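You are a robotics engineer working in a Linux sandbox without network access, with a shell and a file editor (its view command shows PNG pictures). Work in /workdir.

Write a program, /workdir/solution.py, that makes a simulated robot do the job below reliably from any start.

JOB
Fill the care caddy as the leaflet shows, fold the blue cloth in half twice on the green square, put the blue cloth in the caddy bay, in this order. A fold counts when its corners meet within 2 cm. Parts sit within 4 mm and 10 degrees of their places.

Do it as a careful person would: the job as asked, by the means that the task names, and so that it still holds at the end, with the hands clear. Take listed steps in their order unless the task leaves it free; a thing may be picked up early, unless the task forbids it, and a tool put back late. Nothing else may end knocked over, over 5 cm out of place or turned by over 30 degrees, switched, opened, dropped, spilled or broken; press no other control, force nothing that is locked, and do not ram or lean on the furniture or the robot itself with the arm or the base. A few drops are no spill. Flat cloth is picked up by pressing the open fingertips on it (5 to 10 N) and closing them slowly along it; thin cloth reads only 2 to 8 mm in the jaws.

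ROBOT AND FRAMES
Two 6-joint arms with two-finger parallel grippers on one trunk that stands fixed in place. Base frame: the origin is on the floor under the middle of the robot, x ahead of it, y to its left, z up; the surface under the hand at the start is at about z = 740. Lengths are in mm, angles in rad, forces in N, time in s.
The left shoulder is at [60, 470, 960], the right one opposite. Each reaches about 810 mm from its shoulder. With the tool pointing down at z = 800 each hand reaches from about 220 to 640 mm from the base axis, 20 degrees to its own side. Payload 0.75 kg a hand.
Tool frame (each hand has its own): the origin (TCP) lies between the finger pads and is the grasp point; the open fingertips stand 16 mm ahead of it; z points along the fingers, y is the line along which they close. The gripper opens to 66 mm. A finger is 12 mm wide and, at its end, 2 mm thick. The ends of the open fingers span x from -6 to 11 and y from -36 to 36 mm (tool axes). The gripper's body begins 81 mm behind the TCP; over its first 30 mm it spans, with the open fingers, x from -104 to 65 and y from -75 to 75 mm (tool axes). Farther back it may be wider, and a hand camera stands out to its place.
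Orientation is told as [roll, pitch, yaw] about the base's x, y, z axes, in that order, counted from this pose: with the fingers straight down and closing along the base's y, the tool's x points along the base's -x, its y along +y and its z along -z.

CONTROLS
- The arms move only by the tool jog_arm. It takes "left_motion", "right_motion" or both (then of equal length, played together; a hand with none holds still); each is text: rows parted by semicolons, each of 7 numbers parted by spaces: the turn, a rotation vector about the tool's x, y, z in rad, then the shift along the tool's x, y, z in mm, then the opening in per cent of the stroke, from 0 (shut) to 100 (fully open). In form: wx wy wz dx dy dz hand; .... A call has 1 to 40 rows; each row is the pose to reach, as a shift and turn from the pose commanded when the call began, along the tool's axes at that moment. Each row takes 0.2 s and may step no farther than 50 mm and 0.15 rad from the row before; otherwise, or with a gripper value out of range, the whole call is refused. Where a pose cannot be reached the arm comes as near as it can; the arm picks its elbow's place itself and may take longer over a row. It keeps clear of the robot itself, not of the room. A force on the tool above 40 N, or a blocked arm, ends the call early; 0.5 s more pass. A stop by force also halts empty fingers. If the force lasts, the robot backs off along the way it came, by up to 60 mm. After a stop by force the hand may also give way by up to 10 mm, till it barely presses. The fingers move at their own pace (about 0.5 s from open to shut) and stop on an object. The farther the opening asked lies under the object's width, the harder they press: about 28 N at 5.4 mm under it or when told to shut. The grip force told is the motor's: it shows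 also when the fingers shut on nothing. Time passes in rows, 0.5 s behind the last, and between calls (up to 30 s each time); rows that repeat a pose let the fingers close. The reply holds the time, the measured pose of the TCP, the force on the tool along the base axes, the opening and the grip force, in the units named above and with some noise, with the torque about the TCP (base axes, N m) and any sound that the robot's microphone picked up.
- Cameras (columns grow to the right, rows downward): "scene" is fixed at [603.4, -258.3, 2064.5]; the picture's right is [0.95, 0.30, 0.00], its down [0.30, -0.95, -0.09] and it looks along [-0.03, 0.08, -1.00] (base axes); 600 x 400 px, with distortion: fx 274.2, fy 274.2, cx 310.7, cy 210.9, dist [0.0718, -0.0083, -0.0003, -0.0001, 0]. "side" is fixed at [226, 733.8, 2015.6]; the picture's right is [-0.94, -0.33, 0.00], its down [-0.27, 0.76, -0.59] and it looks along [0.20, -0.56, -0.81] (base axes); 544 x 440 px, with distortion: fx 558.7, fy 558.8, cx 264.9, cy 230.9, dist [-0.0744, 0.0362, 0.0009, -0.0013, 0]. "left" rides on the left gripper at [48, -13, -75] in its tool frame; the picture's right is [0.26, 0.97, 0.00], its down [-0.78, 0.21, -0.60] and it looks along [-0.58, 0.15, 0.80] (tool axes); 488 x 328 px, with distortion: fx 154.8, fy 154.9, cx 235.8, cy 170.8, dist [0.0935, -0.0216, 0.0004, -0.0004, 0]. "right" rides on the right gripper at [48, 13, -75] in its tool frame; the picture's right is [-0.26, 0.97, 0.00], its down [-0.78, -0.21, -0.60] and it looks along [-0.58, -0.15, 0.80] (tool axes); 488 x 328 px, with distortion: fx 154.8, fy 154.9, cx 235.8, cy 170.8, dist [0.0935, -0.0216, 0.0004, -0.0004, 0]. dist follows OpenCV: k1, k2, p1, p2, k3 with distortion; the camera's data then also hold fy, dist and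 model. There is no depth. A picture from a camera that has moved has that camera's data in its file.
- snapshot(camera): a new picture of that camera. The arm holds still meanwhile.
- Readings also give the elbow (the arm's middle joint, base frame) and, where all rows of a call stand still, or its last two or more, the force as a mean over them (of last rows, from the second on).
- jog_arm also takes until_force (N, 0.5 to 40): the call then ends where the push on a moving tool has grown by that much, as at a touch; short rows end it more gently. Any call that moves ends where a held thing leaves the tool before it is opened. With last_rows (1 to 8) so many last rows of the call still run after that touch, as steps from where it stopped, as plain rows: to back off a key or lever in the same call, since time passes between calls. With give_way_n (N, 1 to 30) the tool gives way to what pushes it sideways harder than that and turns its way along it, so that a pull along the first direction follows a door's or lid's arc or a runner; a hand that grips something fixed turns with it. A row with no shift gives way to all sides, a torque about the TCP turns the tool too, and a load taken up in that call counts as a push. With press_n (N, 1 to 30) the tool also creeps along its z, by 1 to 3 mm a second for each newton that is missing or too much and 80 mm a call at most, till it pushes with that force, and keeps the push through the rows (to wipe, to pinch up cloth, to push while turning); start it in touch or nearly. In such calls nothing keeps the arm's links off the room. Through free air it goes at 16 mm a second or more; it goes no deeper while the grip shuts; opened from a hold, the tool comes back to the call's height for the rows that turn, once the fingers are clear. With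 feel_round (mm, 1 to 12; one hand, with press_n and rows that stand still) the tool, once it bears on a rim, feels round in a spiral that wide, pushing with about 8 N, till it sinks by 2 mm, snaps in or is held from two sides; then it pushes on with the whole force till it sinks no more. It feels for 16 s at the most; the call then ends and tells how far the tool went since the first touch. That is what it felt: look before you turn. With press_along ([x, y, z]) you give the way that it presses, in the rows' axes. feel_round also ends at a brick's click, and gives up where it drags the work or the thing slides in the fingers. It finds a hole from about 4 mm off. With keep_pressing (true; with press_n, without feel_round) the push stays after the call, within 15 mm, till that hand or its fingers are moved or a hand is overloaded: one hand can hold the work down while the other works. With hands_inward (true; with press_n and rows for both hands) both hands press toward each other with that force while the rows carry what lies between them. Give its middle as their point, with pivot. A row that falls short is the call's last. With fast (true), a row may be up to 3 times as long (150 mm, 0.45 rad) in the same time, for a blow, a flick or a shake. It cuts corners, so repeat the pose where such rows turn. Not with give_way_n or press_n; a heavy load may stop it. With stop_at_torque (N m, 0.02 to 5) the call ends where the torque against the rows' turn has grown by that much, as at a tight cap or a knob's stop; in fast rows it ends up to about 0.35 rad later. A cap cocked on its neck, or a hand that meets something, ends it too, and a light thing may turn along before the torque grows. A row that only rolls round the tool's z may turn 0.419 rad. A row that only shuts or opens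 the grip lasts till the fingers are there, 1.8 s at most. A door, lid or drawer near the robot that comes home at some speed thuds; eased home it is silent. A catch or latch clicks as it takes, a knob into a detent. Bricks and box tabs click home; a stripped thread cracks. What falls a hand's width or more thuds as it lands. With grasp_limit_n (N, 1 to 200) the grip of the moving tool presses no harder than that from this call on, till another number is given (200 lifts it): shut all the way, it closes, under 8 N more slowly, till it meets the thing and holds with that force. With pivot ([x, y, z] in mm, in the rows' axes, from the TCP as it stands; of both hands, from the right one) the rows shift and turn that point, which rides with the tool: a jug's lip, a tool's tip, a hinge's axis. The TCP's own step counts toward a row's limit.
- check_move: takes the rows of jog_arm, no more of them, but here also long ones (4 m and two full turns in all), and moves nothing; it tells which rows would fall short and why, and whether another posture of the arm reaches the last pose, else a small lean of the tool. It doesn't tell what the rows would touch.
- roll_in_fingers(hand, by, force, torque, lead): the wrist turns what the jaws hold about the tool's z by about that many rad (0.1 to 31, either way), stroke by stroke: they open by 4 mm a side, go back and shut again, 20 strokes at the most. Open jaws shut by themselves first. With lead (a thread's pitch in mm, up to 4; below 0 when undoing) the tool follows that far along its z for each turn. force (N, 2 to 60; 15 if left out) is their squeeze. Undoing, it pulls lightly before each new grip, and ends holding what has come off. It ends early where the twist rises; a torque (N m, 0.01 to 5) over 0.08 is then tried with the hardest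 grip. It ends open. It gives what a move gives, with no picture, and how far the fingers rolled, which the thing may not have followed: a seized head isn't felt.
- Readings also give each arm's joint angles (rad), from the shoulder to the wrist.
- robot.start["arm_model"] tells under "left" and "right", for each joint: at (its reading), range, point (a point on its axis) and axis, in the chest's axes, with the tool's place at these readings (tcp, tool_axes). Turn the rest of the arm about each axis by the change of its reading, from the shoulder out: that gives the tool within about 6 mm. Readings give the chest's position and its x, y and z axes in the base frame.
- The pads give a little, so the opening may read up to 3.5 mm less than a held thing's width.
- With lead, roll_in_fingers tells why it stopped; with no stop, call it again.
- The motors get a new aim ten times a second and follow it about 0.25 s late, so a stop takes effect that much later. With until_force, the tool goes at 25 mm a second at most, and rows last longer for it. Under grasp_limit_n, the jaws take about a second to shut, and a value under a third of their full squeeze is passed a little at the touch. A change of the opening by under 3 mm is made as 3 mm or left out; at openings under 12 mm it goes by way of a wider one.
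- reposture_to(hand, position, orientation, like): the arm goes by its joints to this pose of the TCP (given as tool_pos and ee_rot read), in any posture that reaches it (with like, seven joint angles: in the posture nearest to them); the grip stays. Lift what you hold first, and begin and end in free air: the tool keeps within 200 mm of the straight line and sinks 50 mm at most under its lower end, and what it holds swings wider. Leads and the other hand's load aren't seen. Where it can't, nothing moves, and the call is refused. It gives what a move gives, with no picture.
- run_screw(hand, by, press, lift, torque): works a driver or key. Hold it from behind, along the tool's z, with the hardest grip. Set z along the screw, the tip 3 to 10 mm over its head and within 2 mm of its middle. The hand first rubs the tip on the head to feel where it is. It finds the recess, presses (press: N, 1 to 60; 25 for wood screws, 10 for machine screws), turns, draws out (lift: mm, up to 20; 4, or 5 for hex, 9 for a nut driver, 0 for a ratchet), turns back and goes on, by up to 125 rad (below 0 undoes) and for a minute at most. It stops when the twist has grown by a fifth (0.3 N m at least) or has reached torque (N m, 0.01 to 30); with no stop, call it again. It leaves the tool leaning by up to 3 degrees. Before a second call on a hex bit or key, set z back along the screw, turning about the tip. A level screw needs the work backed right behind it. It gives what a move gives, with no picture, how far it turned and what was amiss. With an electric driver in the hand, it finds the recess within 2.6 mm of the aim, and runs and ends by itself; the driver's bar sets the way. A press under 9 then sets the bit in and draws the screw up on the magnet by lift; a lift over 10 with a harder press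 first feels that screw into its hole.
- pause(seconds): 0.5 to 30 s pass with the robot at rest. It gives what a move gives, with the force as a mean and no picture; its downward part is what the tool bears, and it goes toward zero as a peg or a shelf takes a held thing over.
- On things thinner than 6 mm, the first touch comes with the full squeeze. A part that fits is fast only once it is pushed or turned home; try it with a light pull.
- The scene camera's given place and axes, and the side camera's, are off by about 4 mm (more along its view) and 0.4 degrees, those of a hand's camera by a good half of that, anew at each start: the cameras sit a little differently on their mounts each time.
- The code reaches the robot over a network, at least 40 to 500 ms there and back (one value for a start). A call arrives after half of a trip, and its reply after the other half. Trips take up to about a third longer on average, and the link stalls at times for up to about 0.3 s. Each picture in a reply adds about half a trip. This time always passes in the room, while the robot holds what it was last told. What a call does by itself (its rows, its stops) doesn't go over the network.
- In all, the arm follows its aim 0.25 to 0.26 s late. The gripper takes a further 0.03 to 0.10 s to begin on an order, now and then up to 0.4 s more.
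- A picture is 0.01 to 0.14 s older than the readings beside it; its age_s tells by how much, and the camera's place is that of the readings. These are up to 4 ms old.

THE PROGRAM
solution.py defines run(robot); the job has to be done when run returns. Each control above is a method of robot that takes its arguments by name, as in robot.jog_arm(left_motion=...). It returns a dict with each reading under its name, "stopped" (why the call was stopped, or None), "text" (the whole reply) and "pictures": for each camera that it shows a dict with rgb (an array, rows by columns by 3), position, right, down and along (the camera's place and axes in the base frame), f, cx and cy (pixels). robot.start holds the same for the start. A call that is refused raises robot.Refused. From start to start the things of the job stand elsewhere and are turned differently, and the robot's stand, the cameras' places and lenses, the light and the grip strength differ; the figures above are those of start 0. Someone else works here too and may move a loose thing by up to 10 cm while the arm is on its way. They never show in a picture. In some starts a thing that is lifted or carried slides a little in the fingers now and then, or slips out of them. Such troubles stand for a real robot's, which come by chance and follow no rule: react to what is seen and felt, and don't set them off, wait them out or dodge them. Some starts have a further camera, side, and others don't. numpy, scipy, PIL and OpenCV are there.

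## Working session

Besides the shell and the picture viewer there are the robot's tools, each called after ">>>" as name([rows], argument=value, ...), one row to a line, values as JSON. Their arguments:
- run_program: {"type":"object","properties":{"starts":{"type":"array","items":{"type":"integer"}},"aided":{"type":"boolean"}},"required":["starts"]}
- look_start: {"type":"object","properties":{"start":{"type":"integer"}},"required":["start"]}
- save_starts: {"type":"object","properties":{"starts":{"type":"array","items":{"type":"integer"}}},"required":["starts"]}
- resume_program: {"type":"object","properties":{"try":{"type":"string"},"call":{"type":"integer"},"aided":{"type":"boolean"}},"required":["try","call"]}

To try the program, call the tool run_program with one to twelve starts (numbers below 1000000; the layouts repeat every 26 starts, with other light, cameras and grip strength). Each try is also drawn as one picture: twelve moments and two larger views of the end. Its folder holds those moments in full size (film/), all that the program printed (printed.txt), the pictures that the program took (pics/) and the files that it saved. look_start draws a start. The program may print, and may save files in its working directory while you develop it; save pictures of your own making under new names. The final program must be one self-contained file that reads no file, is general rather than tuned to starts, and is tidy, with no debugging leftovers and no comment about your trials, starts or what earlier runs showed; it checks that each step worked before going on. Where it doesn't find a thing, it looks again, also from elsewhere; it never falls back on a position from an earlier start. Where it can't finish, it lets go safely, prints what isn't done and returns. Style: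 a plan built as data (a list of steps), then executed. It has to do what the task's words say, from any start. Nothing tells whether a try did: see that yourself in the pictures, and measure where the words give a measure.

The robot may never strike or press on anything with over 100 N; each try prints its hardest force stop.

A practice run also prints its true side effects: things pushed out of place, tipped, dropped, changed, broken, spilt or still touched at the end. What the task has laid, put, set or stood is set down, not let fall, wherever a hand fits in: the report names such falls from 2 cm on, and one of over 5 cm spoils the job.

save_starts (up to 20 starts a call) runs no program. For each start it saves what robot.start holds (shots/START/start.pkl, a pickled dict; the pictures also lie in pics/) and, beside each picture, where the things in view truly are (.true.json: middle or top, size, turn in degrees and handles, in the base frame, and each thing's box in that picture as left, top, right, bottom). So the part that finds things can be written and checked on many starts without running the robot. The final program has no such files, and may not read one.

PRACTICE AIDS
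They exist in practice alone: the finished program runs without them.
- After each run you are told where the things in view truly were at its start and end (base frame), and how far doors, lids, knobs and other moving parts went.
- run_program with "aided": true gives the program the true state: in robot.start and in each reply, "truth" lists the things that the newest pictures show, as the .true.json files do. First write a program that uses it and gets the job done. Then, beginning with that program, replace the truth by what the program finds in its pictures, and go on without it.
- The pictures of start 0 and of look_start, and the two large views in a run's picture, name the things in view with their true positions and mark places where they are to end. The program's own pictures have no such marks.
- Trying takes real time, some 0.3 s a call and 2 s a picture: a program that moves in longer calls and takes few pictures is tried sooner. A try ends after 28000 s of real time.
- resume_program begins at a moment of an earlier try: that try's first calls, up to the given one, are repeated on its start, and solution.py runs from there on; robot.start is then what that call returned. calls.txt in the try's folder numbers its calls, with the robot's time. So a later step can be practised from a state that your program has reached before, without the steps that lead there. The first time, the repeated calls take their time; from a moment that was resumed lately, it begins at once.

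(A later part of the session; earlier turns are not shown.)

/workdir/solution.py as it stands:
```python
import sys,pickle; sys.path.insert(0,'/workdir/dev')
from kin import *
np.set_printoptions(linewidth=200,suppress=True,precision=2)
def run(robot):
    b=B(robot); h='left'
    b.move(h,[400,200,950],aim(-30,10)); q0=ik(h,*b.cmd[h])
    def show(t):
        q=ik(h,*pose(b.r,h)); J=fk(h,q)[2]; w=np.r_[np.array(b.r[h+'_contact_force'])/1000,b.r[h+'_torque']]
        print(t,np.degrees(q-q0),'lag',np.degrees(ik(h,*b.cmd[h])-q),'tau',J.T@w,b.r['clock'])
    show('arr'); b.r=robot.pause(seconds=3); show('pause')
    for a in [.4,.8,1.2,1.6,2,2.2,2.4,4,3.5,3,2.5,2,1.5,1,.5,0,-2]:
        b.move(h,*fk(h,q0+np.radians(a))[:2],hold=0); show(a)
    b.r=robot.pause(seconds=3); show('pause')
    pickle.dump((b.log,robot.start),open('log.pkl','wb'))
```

View /workdir/v/a.png

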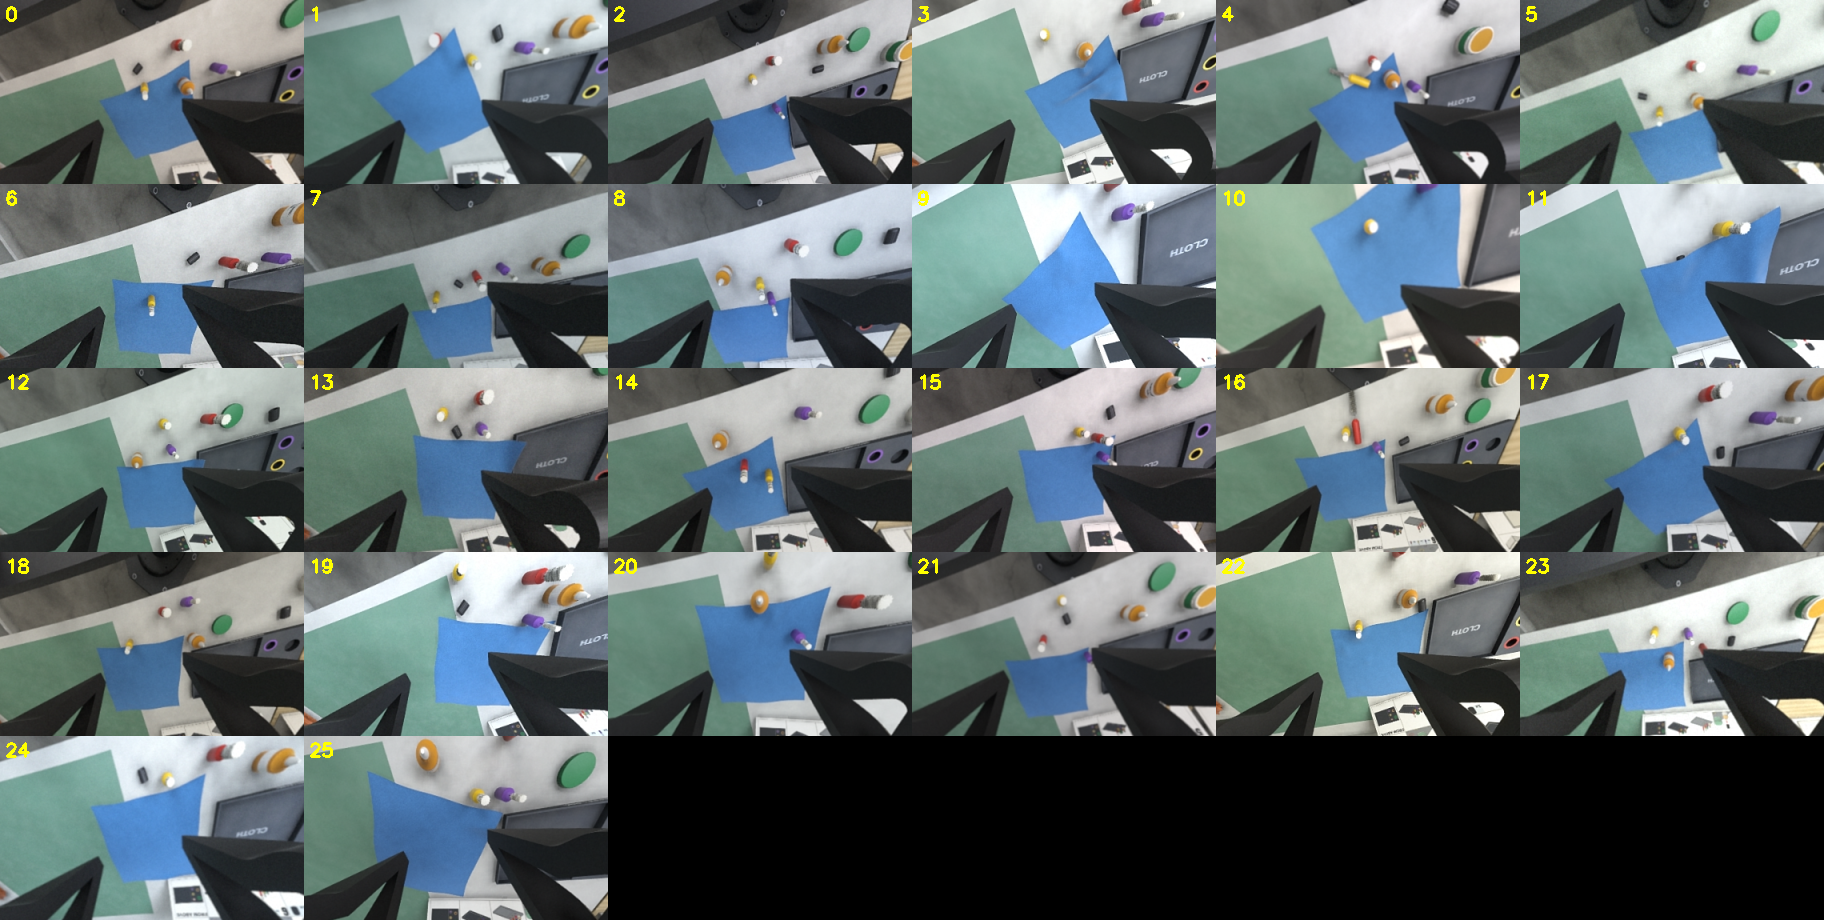

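```bash
cd /workdir; mkdir -p src exp; cat > src/00_head.py <<'E'
"""Fill the care caddy, fold the blue cloth twice on the green square and lay it in the caddy's bay.

Lengths are in mm and poses are 4 x 4 matrices in the base frame, unless a name says otherwise.
"""
import itertools
from dataclasses import dataclass, field

import cv2
import numpy as np
from scipy import ndimage
from scipy.optimize import least_squares
from scipy.spatial.transform import Rotation

TABLE = 740.0                     # height of the table top
DECK = TABLE + 20                 # height of the caddy's top face
FLOOR = TABLE + 4                 # height of the floor of its bay and pockets
UP = np.array([0.0, 0.0, 1.0])


class Trouble(Exception):
    """A step did not work out."""


E
cat > src/10_geometry.py <<'E'
# ---------------------------------------------------------------- geometry

def turn(vector):
    return cv2.Rodrigues(np.asarray(vector, float))[0]


def turn_vector(matrix):
    return Rotation.from_matrix(matrix[:3, :3]).as_rotvec()


def pose(point=(0, 0, 0), axes=None):
    result = np.eye(4)
    result[:3, 3] = point
    if axes is not None:
        result[:3, :3] = axes
    return result


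def flat_pose(x, y, yaw, z=TABLE):
    return pose([x, y, z], turn([0, 0, yaw]))


def inverse(frame):
    return pose(-frame[:3, :3].T @ frame[:3, 3], frame[:3, :3].T)


def apply(frame, points):
    return np.asarray(points, float) @ frame[:3, :3].T + frame[:3, 3]


def shifted(frame, shift):
    return pose(frame[:3, 3] + shift, frame[:3, :3])


def blend(first, second, share):
    axes = turn(share * turn_vector(second[:3, :3] @ first[:3, :3].T)) @ first[:3, :3]
    return pose(first[:3, 3] + share * (second[:3, 3] - first[:3, 3]), axes)


def unit(vectors):
    vectors = np.asarray(vectors, float)
    return vectors / np.maximum(np.linalg.norm(vectors, axis=-1, keepdims=True), 1e-9)


def norm(vector):
    return float(np.linalg.norm(vector))


def bearing(vector):
    """Direction of a vector seen from above, in degrees."""
    return float(np.degrees(np.arctan2(vector[1], vector[0])))


def level(degrees):
    """The horizontal unit vector with that bearing."""
    return np.array([np.cos(np.radians(degrees)), np.sin(np.radians(degrees)), 0.0])


def circle(count):
    angles = np.arange(count) * 2 * np.pi / count
    return np.c_[np.cos(angles), np.sin(angles), np.zeros(count)]


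FINGERS_DOWN = np.diag([-1.0, 1.0, -1.0])


def tool_pose(point, heading, tilt=0.0, spin=0.0):
    """Fingers down, then leaning by tilt towards the heading and spun about themselves (degrees)."""
    axes = Rotation.from_euler("ZYZ", [heading, -tilt, spin], degrees=True).as_matrix()
    return pose(point, axes @ FINGERS_DOWN)


E
cat > src/20_arm.py <<'E'
# ---------------------------------------------------------------- arms

UPPER_ARM, FOREARM, HAND = 305.85, 300.0, 199.7
UPPER_ARM_RISE = 1.3748           # elevation of the upper arm at joint reading zero
STROKE = 66.0                     # opening of the gripper
JOINTS = [0, 1, 3, 4, 5, 6]       # the robot lists a seventh joint that does not move
FRICTION_LAG = np.radians([0.15, 0.7, 0.55, 0.2, 0.15, 0.25])
MAX_ROWS = 40


class Arm:
    """One arm: its kinematics, the errors of its readings, and its motions in true coordinates."""

    def __init__(self, robot, name):
        self.robot, self.name = robot, name
        self.sign = 1 if name == "right" else -1
        model = robot.start["arm_model"][name]
        self.shoulder = np.round(robot.start["chest position"], -1) + model["point"][1]
        self.limits = np.array(model["range"])[JOINTS]
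        self.errors = np.zeros(15)      # joint offsets, shift of the base, shift and turn of the camera
        self.opening = STROKE
        self.take_readings(robot.start)
        self.command = self.reading
        self.mount = inverse(self.reading) @ camera_pose(robot.start["pictures"][name])

    def take_readings(self, reply):
        axes = Rotation.from_euler("xyz", reply[f"{self.name}_ee_rot"]).as_matrix() @ FINGERS_DOWN
        self.reading = pose(reply[f"{self.name}_tool_pos"], axes)
        self.joints = np.array(reply[f"{self.name}_joint angles"])[JOINTS]
        self.width = reply[f"{self.name}_gripper_width"]
        self.force = np.array(reply[f"{self.name}_contact_force"])
        self.reply = reply

    def forward(self, joints):
        """The pose of the tool of a faultless arm at these joint angles."""
        sign = self.sign
        axes = turn([0, 0, sign * joints[0]])
        wrist = self.shoulder + axes @ turn([0, joints[1] - UPPER_ARM_RISE, 0])[:, 0] * UPPER_ARM
        axes = axes @ turn([0, joints[1] + joints[2] - np.pi / 2, 0])
        wrist = wrist + axes[:, 0] * FOREARM
        axes = axes @ turn([sign * joints[3], 0, 0]) @ turn([0, joints[4] + np.pi / 2, 0])
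        axes = axes @ turn([0, 0, sign * joints[5]])
        return pose(wrist + axes[:, 2] * HAND, axes)

    def backward(self, tool):
        """The joint angles of a faultless arm for this pose, stretched out if it is too far."""
        wrist = tool[:3, 3] - HAND * tool[:3, 2] - self.shoulder
        heading = np.arctan2(wrist[1], wrist[0])
        span = np.clip(norm(wrist), 60, UPPER_ARM + FOREARM - 1)
        rise = np.arctan2(wrist[2], np.hypot(wrist[0], wrist[1]))
        upper = rise + np.arccos((UPPER_ARM ** 2 + span ** 2 - FOREARM ** 2) / (2 * UPPER_ARM * span))
        fore = rise - np.arccos((FOREARM ** 2 + span ** 2 - UPPER_ARM ** 2) / (2 * FOREARM * span))
        axes = turn([0, 0, heading]) @ turn([0, -fore, 0])
        along, side, above = axes.T @ tool[:3, 2]
        roll, pitch = np.arctan2(side, -above), np.arccos(np.clip(along, -1, 1))
        if abs(roll) > np.pi / 2:
            roll, pitch = roll - np.pi * np.sign(roll), -pitch
        rest = (axes @ turn([roll, 0, 0]) @ turn([0, pitch + np.pi / 2, 0])).T @ tool[:3, 0]
        shoulder = UPPER_ARM_RISE - upper
        return np.array([self.sign * heading, shoulder, np.pi / 2 - shoulder - fore,
                         self.sign * roll, pitch, self.sign * np.arctan2(rest[1], rest[0])])

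    def true_pose(self, joints, errors=None):
        errors = self.errors if errors is None else errors
        return shifted(self.forward(joints + errors[:6]), errors[6:9])

    def corrected(self, reading, joints, errors=None):
        """Where the tool truly is when it is read at this pose."""
        return self.true_pose(joints, errors) @ inverse(self.forward(joints)) @ reading

    def true_mount(self, errors=None):
        errors = self.errors if errors is None else errors
        return pose(self.mount[:3, 3] + errors[9:12], turn(errors[12:15]) @ self.mount[:3, :3])

    def joints_for(self, tool):
        """The joint readings at which the tool truly has this pose."""
        return self.backward(shifted(tool, -self.errors[6:9])) - self.errors[:6]

    @property
    def tool(self):
        return self.corrected(self.reading, self.joints)

    def heading_to(self, point):
        return bearing(np.asarray(point)[:2] - self.shoulder[:2])

    def slack(self, tool):
        """How far this pose is inside the arm's comfortable range (mm, or as much at the joints)."""
        joints = self.joints_for(tool)
        span = norm(tool[:3, 3] - HAND * tool[:3, 2] - self.shoulder - self.errors[6:9])
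        room = min(np.min(joints - self.limits[:, 0]), np.min(self.limits[:, 1] - joints)) - 0.1
        wrist = min(joints[4] - 0.25, 1.25 - abs(joints[3]))
        return min(592 - span, 150 * min(room, wrist))

    def jog(self, path, openings=None, **options):
        """Send the arm through these joint readings, one for each row."""
        openings = [self.opening] * len(path) if openings is None else list(openings)
        for first in range(0, len(path), MAX_ROWS):
            rows, back = [], inverse(self.command)
            for joints, opening in zip(path[first:first + MAX_ROWS], openings[first:]):
                goal = self.forward(joints)
                step = back @ goal
                rows.append(" ".join(f"{v:.4f}" for v in
                                     (*turn_vector(step), *step[:3, 3], 100 * opening / STROKE)))
            self.take_readings(self.robot.jog_arm(**{f"{self.name}_motion": ";".join(rows)}, **options))
            self.opening = opening
            self.track_command(goal, pressing=bool(options.keys() & {"press_n", "give_way_n"}))
            if self.reply["stopped"]:
                break
        return self.reply

    def track_command(self, goal, pressing):
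        """Rows count from the robot's own aim, which it does not tell and changes at stops."""
        if pressing or self.reply["stopped"] or "out of reach" in self.reply["text"]:
            self.command = self.reading
        else:
            self.command = goal

    def aim(self):
        return self.backward(self.command)

    def resync(self):
        """In free air the aim cannot lie much farther from the readings than friction allows."""
        self.command = self.forward(self.joints + np.clip(self.aim() - self.joints,
                                                          -2 * FRICTION_LAG, 2 * FRICTION_LAG))

    def follow(self, way, speed, **options):
        """Move along way(0..1), which gives joint readings, easing in and out."""
        start = self.aim()
        samples = [self.forward(way(s)) for s in np.linspace(0, 1, 25)]
        length = max(max(norm(b[:3, 3] - a[:3, 3]) / min(speed * 0.2, 46),
                         norm(turn_vector(b @ inverse(a))) / 0.135) for a, b in zip(samples, samples[1:])) * 24
        count = int(np.ceil(length)) + 3
        pace = np.minimum(np.minimum(np.arange(1, count + 1), np.arange(count, 0, -1)) / 2.5, 1)
        lag = np.clip((way(1) - way(0.9)) / np.radians(0.1), -1, 1) * FRICTION_LAG
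        path = [way(s) + (1 - s) * (start - way(0)) + s * lag for s in np.cumsum(pace) / pace.sum()]
        return self.jog(path, **options)

    def swing(self, tool, speed=230):
        """Go to a pose by the shortest way of the joints."""
        start, goal = self.joints, self.joints_for(tool)
        self.follow(lambda s: start + s * (goal - start), speed)
        self.resync()
        return self.reply

    def line(self, tool, speed=150, **options):
        """Go to a pose along a straight line."""
        start = self.tool
        return self.follow(lambda s: self.joints_for(blend(start, tool, s)), speed, **options)

    def settle(self, tool, across=0.7, height=3.0, tries=8):
        """Work off what friction leaves between the tool and this pose."""
        goal = self.joints_for(tool)
        for _ in range(tries):
            miss = tool[:3, 3] - self.tool[:3, 3]
            if norm(miss[:2]) < across and abs(miss[2]) < height:
                break
            aim = self.aim() + 0.8 * (goal - self.backward(self.reading))
            self.jog([aim])
        return norm((tool[:3, 3] - self.tool[:3, 3])[:2])

    def set_opening(self, opening, rows=1, **options):
        openings = np.linspace(self.opening, opening, rows + 1)[1:]
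        return self.jog([self.aim()] * rows, openings, **options)

    def look(self):
        return Picture(self.robot.snapshot(camera=self.name)["pictures"][self.name], self)


E
cat > src/30_picture.py <<'E'
# ---------------------------------------------------------------- pictures

def camera_pose(data):
    u, _, vt = np.linalg.svd(np.array([data["right"], data["down"], data["along"]], float).T)
    return pose(data["position"], u @ vt)


class Picture:
    """A white-balanced picture with its camera; one from a hand follows that arm's calibration."""

    def __init__(self, data, arm=None):
        self.focal = np.array([data["f"], data.get("fy", data["f"])], float)
        self.centre = np.array([data["cx"], data["cy"]], float) - 0.5
        self.dist = np.array(data.get("dist", np.zeros(5)), float)
        self.camera = camera_pose(data)
        self.arm = arm
        self.size = data["rgb"].shape[:2]
        self.hidden = np.zeros(self.size, np.uint8)
        if arm:
            self.reading, self.joints, self.width = self.camera @ inverse(arm.mount), arm.joints, arm.width
            self.update()
        self.rgb = self.balanced(data["rgb"].astype(np.float32))

    def update(self):
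        self.tool = self.arm.corrected(self.reading, self.joints)
        self.camera = self.tool @ self.arm.true_mount()
        self.hidden = finger_mask(self)

    def balanced(self, rgb):
        """Scale the channels so that the light grey things in view come out neutral, near 1."""
        pixels = rgb[self.hidden == 0][::5]
        bright, dim = pixels.max(1), pixels.min(1)
        grey = (bright - dim < 0.25 * bright) & (bright < 253)
        if grey.sum() < 200:
            return rgb / max(np.percentile(bright, 90), 60)
        light = pixels[grey & (dim >= np.percentile(dim[grey], 60))]
        white = np.median(light, 0)
        return rgb / (white / white.mean() * max(np.percentile(dim, 92), 120)).astype(np.float32)

    def pixels(self, points, camera=None):
        local = apply(inverse(self.camera if camera is None else camera), points)
        flat = local[..., :2] / np.maximum(local[..., 2:], 1e-3)
        x, y = flat[..., 0], flat[..., 1]
        k1, k2, p1, p2, k3 = self.dist
        r2 = np.minimum(x * x + y * y, 3.6)
        gain = 1 + r2 * (k1 + r2 * (k2 + r2 * k3))
        bent = np.stack([x * gain + 2 * p1 * x * y + p2 * (r2 + 2 * x * x),
                         y * gain + p1 * (r2 + 2 * y * y) + 2 * p2 * x * y], -1)
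        return np.clip(bent * self.focal + self.centre, -5000, 5000)

    def rays(self, pixels):
        flat = (np.asarray(pixels, float).reshape(-1, 2) - self.centre) / self.focal
        flat = cv2.undistortPointsIter(flat[:, None], np.eye(3), self.dist, None, None, (3, 30, 1e-9))[:, 0]
        return unit(np.c_[flat, np.ones(len(flat))] @ self.camera[:3, :3].T)

    def on_plane(self, pixels, z):
        rays, eye = self.rays(pixels), self.camera[:3, 3]
        return eye + rays * (z - eye[2]) / np.minimum(rays[:, 2:], -1e-3)

    def sample(self, layer, pixels, outside=0.0):
        flat = pixels.reshape(-1, 2).astype(np.float32)
        count = len(flat)
        flat = np.resize(flat, (count // 1024 + 1, 1024, 2))
        values = cv2.remap(layer, flat, None, cv2.INTER_LINEAR, borderValue=(outside,) * 4)
        return values.reshape(-1, *layer.shape[2:])[:count].reshape(pixels.shape[:-1] + layer.shape[2:])

    def shows(self, pixels):
        return self.sample(self.hidden, pixels, 255) == 0

    def find_edges(self, edges, reach):
        """Look across each expected edge for the place where its colour signal falls off."""
        at = self.pixels(edges.points)
        along = self.pixels(edges.points + 0.1 * edges.tangents) - at
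        across = unit(np.c_[-along[:, 1], along[:, 0]])
        across *= np.sign(np.sum(across * (self.pixels(edges.points + 0.1 * edges.normals) - at), 1))[:, None]
        steps = np.arange(-reach - 1.5, reach + 1.51, 0.25)
        probes = at[:, None] + across[:, None] * steps[:, None]
        signal = np.einsum("nsc,nc->ns", self.sample(self.rgb, probes), edges.colours)
        fall = ndimage.gaussian_filter1d(signal[:, :-8] - signal[:, 8:], 1.5, axis=1)
        steps, rows = steps[4:-4], np.arange(len(at))
        peaks = np.zeros(fall.shape, bool)
        peaks[:, 1:-1] = (fall[:, 1:-1] >= fall[:, :-2]) & (fall[:, 1:-1] > fall[:, 2:])
        best = np.argmax(fall * peaks * np.exp(-0.5 * (steps / reach) ** 2), 1).clip(1, len(steps) - 2)
        before, peak, after = (fall[rows, best + k] for k in (-1, 0, 1))
        offset = steps[best] + 0.25 * np.clip(0.5 * (before - after) / np.minimum(before - 2 * peak + after, -1e-6), -1, 1)
        visible = self.shows(probes[:, ::3]).all(1)
        return EdgeHits(at + across * offset[:, None], across, visible, visible & peaks[rows, best] & (peak > 0.035))


@dataclass
class Edges:
    """Points on expected edges; the signal colours @ rgb is higher behind the normal than ahead of it."""
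    points: np.ndarray
    tangents: np.ndarray
    normals: np.ndarray
    colours: np.ndarray

    @staticmethod
    def of(points, tangents, normals, colour):
        shape = np.shape(points)
        return Edges(*(np.broadcast_to(np.asarray(a, float), shape) for a in (points, tangents, normals, colour)))

    @staticmethod
    def join(parts):
        return Edges(*(np.vstack(arrays) for arrays in zip(*(vars(part).values() for part in parts))))

    def moved(self, frame):
        axes = frame[:3, :3].T
        return Edges(apply(frame, self.points), self.tangents @ axes, self.normals @ axes, self.colours)

    def only(self, chosen):
        return Edges(*(array[chosen] for array in vars(self).values()))


@dataclass
class EdgeHits:
    pixels: np.ndarray
    across: np.ndarray
    visible: np.ndarray
    found: np.ndarray

    def misses(self, pixels):
        return np.sum((pixels - self.pixels) * self.across, 1)[self.found]


SIGNALS = {                       # weights of red, green and blue that make a colour stand out from grey
    "red": (1.0, -0.6, -0.4), "yellow": (0.5, 0.5, -1.0), "purple": (0.6, -1.1, 0.5),
    "orange": (1.0, 0.0, -1.0), "green": (-1.0, 1.3, -0.3), "blue": (-0.6, -0.4, 1.0),
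    "dark": (-0.33, -0.34, -0.33), "light": (0.33, 0.34, 0.33),
}


def rim(centre, radius, colour, count=24):
    around = circle(count)
    return Edges.of(np.asarray(centre) + radius * around, np.cross(UP, around), around, SIGNALS[colour])


def rectangle(half_x, half_y, colour, spacing):
    sides = []
    for normal, depth, half in (((1, 0, 0), half_x, half_y), ((-1, 0, 0), half_x, half_y),
                                ((0, 1, 0), half_y, half_x), ((0, -1, 0), half_y, half_x)):
        tangent = np.cross(UP, normal)
        places = np.arange(-half + spacing / 2, half, spacing)[:, None]
        sides.append(Edges.of(depth * np.array(normal) + places * tangent, tangent, normal, SIGNALS[colour]))
    return Edges.join(sides)


E
cat > src/25_gripper.py <<'E'
def finger_mask(picture):
    mask = np.zeros(picture.size, np.uint8)
    for poly in ([(0,122),(195,116),(195,135),(110,300),(70,328),(0,328)],[(280,150),(295,142),(380,198),(488,212),(488,328),(320,328)]):
        poly=np.array(poly,np.int32)
        if picture.arm.name=='right': poly[:,0]=471-poly[:,0]; poly[poly[:,0]==471,0]=488
        cv2.fillPoly(mask,[poly],255)
    return mask


E
cat > src/40_calibration.py <<'E'
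# ---------------------------------------------------------------- caddy, green square and calibration

CADDY_HALF = (95.0, 150.0)        # in the caddy's frame the bay lies towards -y, the pockets towards +y
HOLES = {"tub": (45.0, 117.8, 23.5), "bottle": (-45.0, 117.8, 17.25),           # x, y, radius
         "red": (60.0, 61.2, 11.25), "yellow": (0.0, 61.2, 11.25), "purple": (-60.0, 61.2, 11.25)}
RING_COLOURS = ("red", "yellow", "purple")
RING_RADIUS = 16.0
BAY_CENTRE, BAY_HALF = np.array([0.0, -55.0, 0.0]), 90.0
SQUARE_HALF = 300.0
SQUARE_EDGES = rectangle(SQUARE_HALF, SQUARE_HALF, "green", 15)


def caddy_edges(caddy, eye):
    """The caddy's edges in its own frame, without those whose near wall would blur them."""
    parts = []
    for name, (x, y, radius) in HOLES.items():
        if name in RING_COLOURS:
            hole = rim((x, y, 0), radius, name)
            parts += [rim((x, y, 0), RING_RADIUS, name),
                      Edges(hole.points, hole.tangents, -hole.normals, hole.colours)]
        else:
            parts.append(rim((x, y, 0), radius, "dark", 32))
    outline = rectangle(*CADDY_HALF, "dark", 10)
    facing = np.sum((apply(inverse(caddy), eye) - outline.points) * outline.normals, 1) > 0
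    return Edges.join(parts + [outline.only(~facing)])


def table_grid(x_range, y_range, step, z):
    x, y = np.meshgrid(np.arange(*x_range, step), np.arange(*y_range, step), indexing="ij")
    return np.stack([x, y, np.full(x.shape, z)], -1)


def find_caddy(picture):
    """The caddy's pose from its three coloured rings, with a score, as this picture alone shows it."""
    step = 2.0
    grid = table_grid((200, 900), (-300, 550), step, DECK)
    pixels = picture.pixels(grid)
    rgb = picture.sample(picture.rgb, pixels) * picture.shows(pixels)[..., None]
    distance = np.hypot(*np.mgrid[-12:13, -12:13]) * step
    on, inside, outside = (np.float32(m / m.sum()) for m in
                           (abs(distance - 13.6) < 2.6, distance < 7, abs(distance - 22) < 2.5))
    dark = np.clip((0.85 - cv2.filter2D(rgb.min(2), -1, outside)) * 4, 0, 1)
    peaks = {}
    for colour in RING_COLOURS:
        signal = (rgb @ np.float32(SIGNALS[colour])).clip(0)
        ring, core, surround = (cv2.filter2D(signal, -1, kernel) for kernel in (on, inside, outside))
        score = (ring - np.maximum(core, surround)) * dark
        found = np.argwhere((score == ndimage.maximum_filter(score, 9)) & (score > 0.015))
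        peaks[colour] = sorted(((score[i, j], *grid[i, j]) for i, j in found), reverse=True)[:6]
    best = 0.0, None
    for triple in itertools.product(*peaks.values()):
        scores, (red, yellow, purple) = np.array(triple)[:, 0], np.array(triple)[:, 1:]
        score = np.prod(scores) ** (1 / 3)
        if 95 < norm(red - purple) < 150 and norm(yellow - (red + purple) / 2) < 6 and score > best[0]:
            yaw = np.radians(bearing(red - purple))
            centre = yellow - turn([0, 0, yaw]) @ [*HOLES["yellow"][:2], 0]
            best = score, (flat_pose(*centre[:2], yaw, DECK), picture.pixels(np.array([red, yellow, purple])))
    return best


def find_square(pictures):
    """The green square's pose: where a square of its size covers most green and is rimmed by least."""
    step = 5.0
    grid = table_grid((0, 1200), (-1300, 200), step, TABLE)
    green = np.zeros(grid.shape[:2], np.float32)
    for picture in pictures:
        pixels = picture.pixels(grid)
        rgb = picture.sample(picture.rgb, pixels)
        seen = picture.shows(pixels) & (rgb.max(2) > 0.3) & (rgb @ SIGNALS["blue"] < 0.15)
        green += np.where(rgb @ SIGNALS["green"] > 0.18 * rgb.max(2), 1, -1) * seen
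    offsets = np.stack(np.mgrid[-88:89, -88:89], -1) * step
    best = 0.0, None
    for yaw in np.radians(np.arange(-44, 45, 2)):
        kernel = np.float32(np.abs(offsets @ turn([0, 0, yaw])[:2, :2]).max(2) < SQUARE_HALF)
        score = cv2.filter2D(green, -1, kernel / kernel.sum(), borderType=cv2.BORDER_CONSTANT)
        if score.max() > best[0]:
            best = score.max(), flat_pose(*grid.reshape(-1, 3)[score.argmax(), :2], yaw)
    return best[1] if best[0] > 0.4 else None


ERROR_SCALE = np.r_[np.radians([2, 1, 1, 5, 3, 3]), 5, 5, 1.0, 2.5, 2.5, 2.5, np.radians([0.25] * 3)]


class Calibration:
    """Finds the errors of both arms' readings together with the places of the caddy and the square."""

    def __init__(self, arms, caddy, square):
        self.arms, self.guesses = arms, (caddy, square)
        self.pictures, self.rings = [], {}
        self.values = np.zeros(15 * len(arms) + 6)

    def unpack(self, values):
        errors = {arm: values[15 * k:15 * k + 15] * ERROR_SCALE for k, arm in enumerate(self.arms)}
        marks = [guess @ flat_pose(15 * x, 15 * y, 0.04 * yaw, 0)
                 for guess, (x, y, yaw) in zip(self.guesses, values[-6:].reshape(2, 3))]
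        return errors, marks

    def add(self, picture):
        """Take in a picture; its rings, where they show, give the first rough correction."""
        self.pictures.append(picture)
        score, found = find_caddy(picture)
        if found and norm(found[0][:3, 3] - self.guesses[0][:3, 3]) < 120:
            self.rings[picture] = found[1]
            centres = [[*HOLES[colour][:2], 0] for colour in RING_COLOURS]
            self.solve([(p, 0, centres, lambda at, seen=seen: (at - seen).ravel())
                        for p, seen in self.rings.items()], 1.0)

    def refine(self, reaches=(6, 4, 3, 2, 1.5)):
        """Fit the edges of the caddy and the square; returns the share of visible edge points that fit."""
        for reach in reaches:
            terms, visible = [], 0
            for picture in self.pictures:
                caddy, square = self.unpack(self.values)[1]
                for index, mark, edges in ((0, caddy, caddy_edges(caddy, picture.camera[:3, 3])),
                                           (1, square, SQUARE_EDGES)):
                    edges = edges.only(np.linalg.norm(apply(mark, edges.points) - picture.camera[:3, 3], axis=1) < 650)
                    if len(edges.points):
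                        hits = picture.find_edges(edges.moved(mark), reach)
                        terms.append((picture, index, edges.points, hits.misses))
                        visible += hits.visible.sum()
            misses = self.solve(terms, reach / 4)
        return np.sum(np.abs(misses) < 0.7) / max(visible, 1)

    def solve(self, terms, tolerance):
        def misses(values):
            errors, marks = self.unpack(values)
            cameras = {p: p.arm.corrected(p.reading, p.joints, errors[p.arm]) @ p.arm.true_mount(errors[p.arm])
                       for p in {term[0] for term in terms}}
            return np.concatenate([measure(picture.pixels(apply(marks[index], points), cameras[picture]))
                                   for picture, index, points, measure in terms])

        for _ in range(3):
            miss = misses(self.values)
            slopes = np.array([misses(self.values + 1e-3 * step) - miss for step in np.eye(len(self.values))]).T / 1e-3
            weights = 1 / (1 + (miss / (tolerance + np.median(np.abs(miss)))) ** 2)
            normal = slopes.T @ (weights[:, None] * slopes) + np.eye(len(self.values))
            self.values = self.values - np.linalg.solve(normal, slopes.T @ (weights * miss) + self.values)
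        errors, (self.caddy, self.square) = self.unpack(self.values)
        for arm in self.arms:
            arm.errors = errors[arm]
        for picture in self.pictures:
            picture.update()
        return misses(self.values)


E
cat > build.py <<'E'
"""build.py [exp.py]: write lib.py (all of src) and solution.py (src, plus dev wrapper and experiment if given)."""
import sys,glob
src=''.join(open(f).read() for f in sorted(glob.glob('/workdir/src/*.py'))).rstrip()+'\n'
open('/workdir/lib.py','w').write(src)
if len(sys.argv)>1:
    src+='\n\n'+open('/workdir/dev/wrap.py').read()+'\n\n'+open(sys.argv[1]).read()+'\n\nrun=recorded(run)\n'
open('/workdir/solution.py','w').write(src)
E
cat > dev/wrap.py <<'E'
import pickle, time, sys, traceback
np.set_printoptions(linewidth=200,suppress=True,precision=2)
class Rec:
    def __init__(s,robot): s._r=robot; s.start=robot.start; s.Refused=robot.Refused; s.log=[]; s.truth={t['name']:t for t in robot.start.get('truth',[])}
    def __reduce__(s): return (dict,())
    def __getattr__(s,n):
        if n.startswith('_'): raise AttributeError(n)
        def call(**kw):
            r=getattr(s._r,n)(**kw); s.log.append((n,kw,r))
            for t in r.get('truth',[]) or []: s.truth[t['name']]=t
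            extra=[l for l in r['text'].split('\n') if not l.startswith(('left_','right_','chest','clock','left joints','right joints','taken'))]
            if extra or r['stopped']: print('   [%d]'%len(s.log),r['stopped'],extra)
            return r
        return call
def recorded(f):
    def g(robot):
        r=Rec(robot); t=time.time()
        try: f(r)
        except Exception: traceback.print_exc(file=sys.stdout)
        finally: pickle.dump((r.start,r.log),open('log.pkl','wb')); print('wall %.0f cpu %.0f'%(time.time()-t,time.process_time()))
    return g
E
cat > t7.py <<'E'
from lib import *
import pickle,json,time
class R: pass
for s in range(26):
    r=R(); r.start=d=pickle.load(open(f'shots/{s}/start.pkl','rb')); th={t['name']:t for t in json.load(open(f'shots/{s}/pics/000_scene.true.json'))['things']}
    arms={h:Arm(r,h) for h in('left','right')}
    if s==0:
        for a in arms.values(): print(a.backward(a.reading)-a.joints, (a.forward(a.joints)-a.reading).round(2))
    pics={n:Picture(p,arms.get(n)) for n,p in d['pictures'].items()}
    o=[];t=time.time()
    for n,p in pics.items():
        sc,f=find_caddy(p); o.append('%s %.2f %s'%(n,sc,f and (f[0][:2,3]-th['care caddy']['centre'][:2]).round()))
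    q=find_square([pics['scene'],pics['side']]); q1=find_square([pics['scene']])
    print(s,*o,'| sq',q[:2,3]-th['green square']['top'][:2],round(bearing(q[:3,0])),q1 is not None and q1[:2,3]-th['green square']['top'][:2],'%.1f'%(time.time()-t))
E
python3 build.py; python3 t7.py
```

```text
[ 6.01488413e-04 -9.35537186e-05 -1.25748290e-03 -8.67082340e-04
  1.09607968e-03  8.90470527e-04] [[ 0.    0.   -0.   -0.  ]
 [ 0.    0.   -0.    0.12]
 [ 0.   -0.    0.   -0.41]
 [ 0.    0.    0.    0.  ]]
[-0.00093466  0.00028777 -0.000552   -0.00069441 -0.0011593   0.00098319] [[ 0.   -0.   -0.   -0.63]
 [-0.   -0.   -0.    0.04]
 [ 0.   -0.    0.   -0.04]
 [ 0.    0.    0.    0.  ]]
0 scene 0.00 None right 0.00 None left 0.20 [-9. -8.] side 0.24 [8. 6.] | sq [3. 5.] 0 [-2.  5.] 0.8
1 scene 0.09 [-10.   8.] right 0.00 None left 0.21 [-17. -18.] side 0.26 [ 5. -2.] | sq [ 3. -5.] 0 [-7. 10.] 0.8
2 scene 0.20 [-7. -8.] right 0.00 None left 0.15 [-5.  2.] side 0.00 None | sq [-2.  0.] 0 [ -2. -10.] 0.8
3 scene 0.14 [0. 2.] right 0.23 [-21.  -6.] left 0.15 [-10. -14.] side 0.05 [-6. -4.] | sq [-2.  0.] 0 [3. 0.] 0.9
4 scene 0.13 [0. 2.] right 0.06 [-151. -208.] left 0.14 [-11.   2.] side 0.08 [ 1. -2.] | sq [-2.  0.] 0 [-2.  0.] 0.9
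5 scene 0.12 [8. 2.] right 0.00 None left 0.21 [16. -8.] side 0.22 [ 6. -0.] | sq [3. 0.] 0 [ 8. -5.] 0.8
6 scene 0.15 [ 4. -0.] right 0.00 None left 0.15 [-12.  16.] side 0.00 None | sq [3. 0.] 0 [3. 0.] 0.8
7 scene 0.16 [4. 8.] right 0.00 None left 0.21 [21. -6.] side 0.26 [ 2. -0.] | sq [ 3. 10.] 0 [-2. 20.] 0.8
8 scene 0.00 None right 0.00 None left 0.19 [-5. 20.] side 0.00 None | sq [-2.  5.] 0 [3. 5.] 0.8
9 scene 0.00 None right 0.00 None left 0.19 [-3. 10.] side 0.21 [1. 2.] | sq [8. 0.] 0 [13. -5.] 0.8
10 scene 0.21 [4. 4.] right 0.00 None left 0.15 [24. 18.] side 0.00 None | sq [8. 0.] 0 [3. 0.] 0.8
11 scene 0.00 None right 0.00 None left 0.15 [-36. -10.] side 0.00 None | sq [ 3. -5.] 0 [3. 0.] 0.8
12 scene 0.20 [ 4. -0.] right 0.00 None left 0.21 [  3. -26.] side 0.00 None | sq [3. 0.] 0 [3. 0.] 0.8
13 scene 0.26 [ 0. -2.] right 0.00 None left 0.21 [23. 24.] side 0.26 [ 4. -4.] | sq [-2. -5.] 0 [-2. -5.] 0.8
14 scene 0.07 [-2. -8.] right 0.00 None left 0.12 [14. -2.] side 0.25 [-6. -6.] | sq [-7. -5.] 0 [-2. -5.] 0.8
15 scene 0.16 [4. 4.] right 0.00 None left 0.18 [-3. 26.] side 0.25 [-2.  2.] | sq [3. 5.] 0 [3. 5.] 0.8
16 scene 0.18 [ 0. -2.] right 0.00 None left 0.19 [-2. 16.] side 0.09 [ -2. -12.] | sq [ 3. -5.] 0 [ 3. -5.] 0.8
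17 scene 0.12 [ 2. -0.] right 0.00 None left 0.16 [31.  4.] side 0.00 None | sq [3. 0.] 0 [3. 5.] 0.8
18 scene 0.21 [-4. -2.] right 0.00 None left 0.12 [-19.  32.] side 0.04 [-237. -335.] | sq [-7. -5.] 0 [ -2. -10.] 0.8
19 scene 0.18 [ 8. -2.] right 0.00 None left 0.19 [38.  4.] side 0.00 None | sq [ 8. -5.] 0 [13. -5.] 0.8
20 scene 0.10 [2. 2.] right 0.00 None left 0.12 [-3.  4.] side 0.21 [6. 8.] | sq [3. 0.] 0 [3. 0.] 0.8
21 scene 0.06 [ 4. -4.] right 0.00 None left 0.18 [ 1. 16.] side 0.00 None | sq [-2. -5.] 0 [-2. -5.] 0.8
22 scene 0.00 None right 0.20 [-9.  0.] left 0.12 [11.  4.] side 0.00 None | sq [-2.  5.] 0 [-2.  5.] 0.8
23 scene 0.10 [ -2. -14.] right 0.00 None left 0.18 [-1. 14.] side 0.00 None | sq [ -2. -20.] 0 [ -2. -20.] 0.9
24 scene 0.11 [ 4. -4.] right 0.00 None left 0.20 [-15.  22.] side 0.00 None | sq [ 3. -5.] 0 [ 8. -5.] 0.8
25 scene 0.24 [ 10. -10.] right 0.00 None left 0.15 [-6. -0.] side 0.04 [-184. -143.] | sq [ -7. -15.] 0 [ -2. -30.] 0.8
```

```bash
cd /workdir; cat >> src/40_calibration.py <<'E'
TRAVEL = TABLE + 170              # at this height of the tool everything on the table is passed over


def viewpoints(arm, target, count, heights=(TRAVEL, TRAVEL + 60), farthest=420):
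    """Poses, as unlike as can be, from which the hand's camera sees the target past the fingers."""
    options = []
    for swing, tilt, spin, gaze, height in itertools.product(
            (-25, 0, 25), (-20, -5, 10, 25, 40), range(-90, 91, 30), (10, 30), heights):
        tool = tool_pose((0, 0, 0), arm.heading_to(target) + swing, tilt, spin)
        sight = tool[:3, :3] @ turn([0, -np.radians(gaze), 0])[:, 2]
        eye = apply(tool, arm.mount[:3, 3])
        distance = (target[2] - height - eye[2]) / min(sight[2], -0.01)
        tool = shifted(tool, target - distance * sight - eye)
        if distance < farthest and tool[0, 3] < 600 and arm.slack(tool) > 5:
            options.append((arm.joints_for(tool) * [4, 2, 2, 2, 1.5, 1], tool))
    chosen = sorted(options, key=lambda option: abs(option[0][3]) + abs(option[0][5]))[:1]
    while 0 < len(chosen) < min(count, len(options)):
        chosen.append(max(options, key=lambda option: min(norm(option[0] - c[0]) for c in chosen)))
    return [tool for _, tool in sorted(chosen, key=lambda option: option[0][5])]


def park(arm):
    """Lift the hand and take it aside, out of the other's way."""
    rise(arm)
    heading = 0 if arm.name == "left" else -25
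    arm.swing(tool_pose(arm.shoulder + 290 * level(heading) + [0, 0, 40], heading))


def rise(arm, height=TRAVEL):
    tool = arm.tool
    if tool[2, 3] < height - 15:
        arm.line(shifted(tool, [0, 0, height - tool[2, 3]]))


def calibrate(robot, left, right):
    """Look at the caddy and the square from many sides until the arms' errors are known."""
    pictures = [Picture(data, {"left": left, "right": right}.get(name))
                for name, data in robot.start["pictures"].items()]
    park(right)
    caddy = square = None
    for y in (200, 50, 350, -50, None):
        score, found = max(map(find_caddy, pictures), key=lambda result: result[0])
        caddy = found[0] if score > 0.08 else None
        square = find_square(pictures)
        if y is None or (caddy is not None and square is not None):
            break
        left.swing(tool_pose([380, y, TRAVEL + 70], -20))
        pictures += [left.look(), right.look(), Picture(robot.snapshot(camera="scene")["pictures"]["scene"])]
    if caddy is None or square is None:
        raise Trouble("the caddy or the green square is not to be seen")
    calibration = Calibration((left, right), caddy, square)
    holes = apply(caddy, [0, 80, 0])
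    corners = sorted(apply(square, [(x, y, 0) for x in (-240, 240) for y in (-240, 240)]),
                     key=lambda corner: corner[0])[:2]
    for arm, targets in ((left, [(holes, 7)]), (right, [(holes, 4)] + [(corner, 3) for corner in corners])):
        for target, count in targets:
            for tool in viewpoints(arm, target, count, farthest=480):
                arm.swing(tool)
                calibration.add(arm.look())
        park(arm)
    share = calibration.refine()
    print(f"calibrated on {len(calibration.pictures)} pictures; {share:.0%} of the edges fit")
    return calibration


E
python3 - <<'E'
s=open('/workdir/src/40_calibration.py').read()
s=s.replace("hits = picture.find_edges(edges.moved(mark), reach)","hits = picture.find_edges(edges.moved(mark), reach * (1 + 2 * index * (reach > 3)))")
s=s.replace("if found and norm(found[0]","if score > 0.06 and norm(found[0]")
open('/workdir/src/40_calibration.py','w').write(s)
E
cat > exp/model.py <<'E'
def run(robot):
    L,R=Arm(robot,'left'),Arm(robot,'right')
    cal=calibrate(robot,L,R); th=robot.truth
    print(len(cal.rings),'caddy',cal.caddy[:3,3]-th['care caddy']['centre'],bearing(cal.caddy[:3,0]),'sq',cal.square[:3,3]-th['green square']['top'],bearing(cal.square[:3,0]))
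    for a in(L,R): print(a.name,np.degrees(a.errors[:6]),a.errors[6:12],np.degrees(a.errors[12:]))
    out={'cal':cal,'open':[],'grip':[],'parts':[]}
    # settle test and fingers at several openings
    L.swing(tool_pose([400,330,TRAVEL],0))
    for k,(p,h,t) in enumerate([([500,200,850],-30,10),([500,200,800],-30,10),([560,220,850],0,30),([560,220,795],0,30),([460,270,850],-30,0),([460,270,800],-30,0)]):
        T=tool_pose(np.array(p)+(cal.caddy[:3,3]-[512,155,0])*[1,1,0],h,t); L.line(T,80); e=[L.tool[:3,3]-T[:3,3]]
        for i in range(5): L.settle(T,0,0,1); e.append(L.tool[:3,3]-T[:3,3])
        print(*np.round(e,1))
    rise(L); park(L)
    R.swing(tool_pose([500,-520,850],0,-25))
    for w in(66,50,33,16,0): R.set_opening(w,3); out['open'].append(R.look())
    R.set_opening(66)
    R.swing(tool_pose([400,-50,930],45,0)); rt=R.tool
    for hd,tl,d in((-60,40,240),(-45,70,240),(-100,45,220),(-20,45,220)):
        T=tool_pose(rt[:3,3]+[0,0,30]-d*level(hd)*.8,hd,tl-25)
        print('slack',L.slack(T)); L.swing(T); out['grip'].append((L.look(),R.tool))
    park(L)
    for sp in(90,180):
        R.swing(tool_pose([400,-50,930],45,0,sp-20*(sp>100))); L.swing(tool_pose([300,130,960],-60,20)); out['grip'].append((L.look(),R.tool)); park(L)
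    park(R)
    for n in('grease tub','grease tub lid','oil bottle','oil bottle cap','red nozzle brush','yellow nozzle brush','purple nozzle brush'):
        c=np.array(th[n]['centre']); A=L if c[1]>0 else R; park(R if A is L else L)
        for T in viewpoints(A,c,4,heights=(880,),farthest=300): A.swing(T); out['parts'].append((n,A.look()))
    out['truth']=th
    pickle.dump(out,open('out.pkl','wb'))
E
python3 build.py exp/model.py
```

```text
(no output)
```

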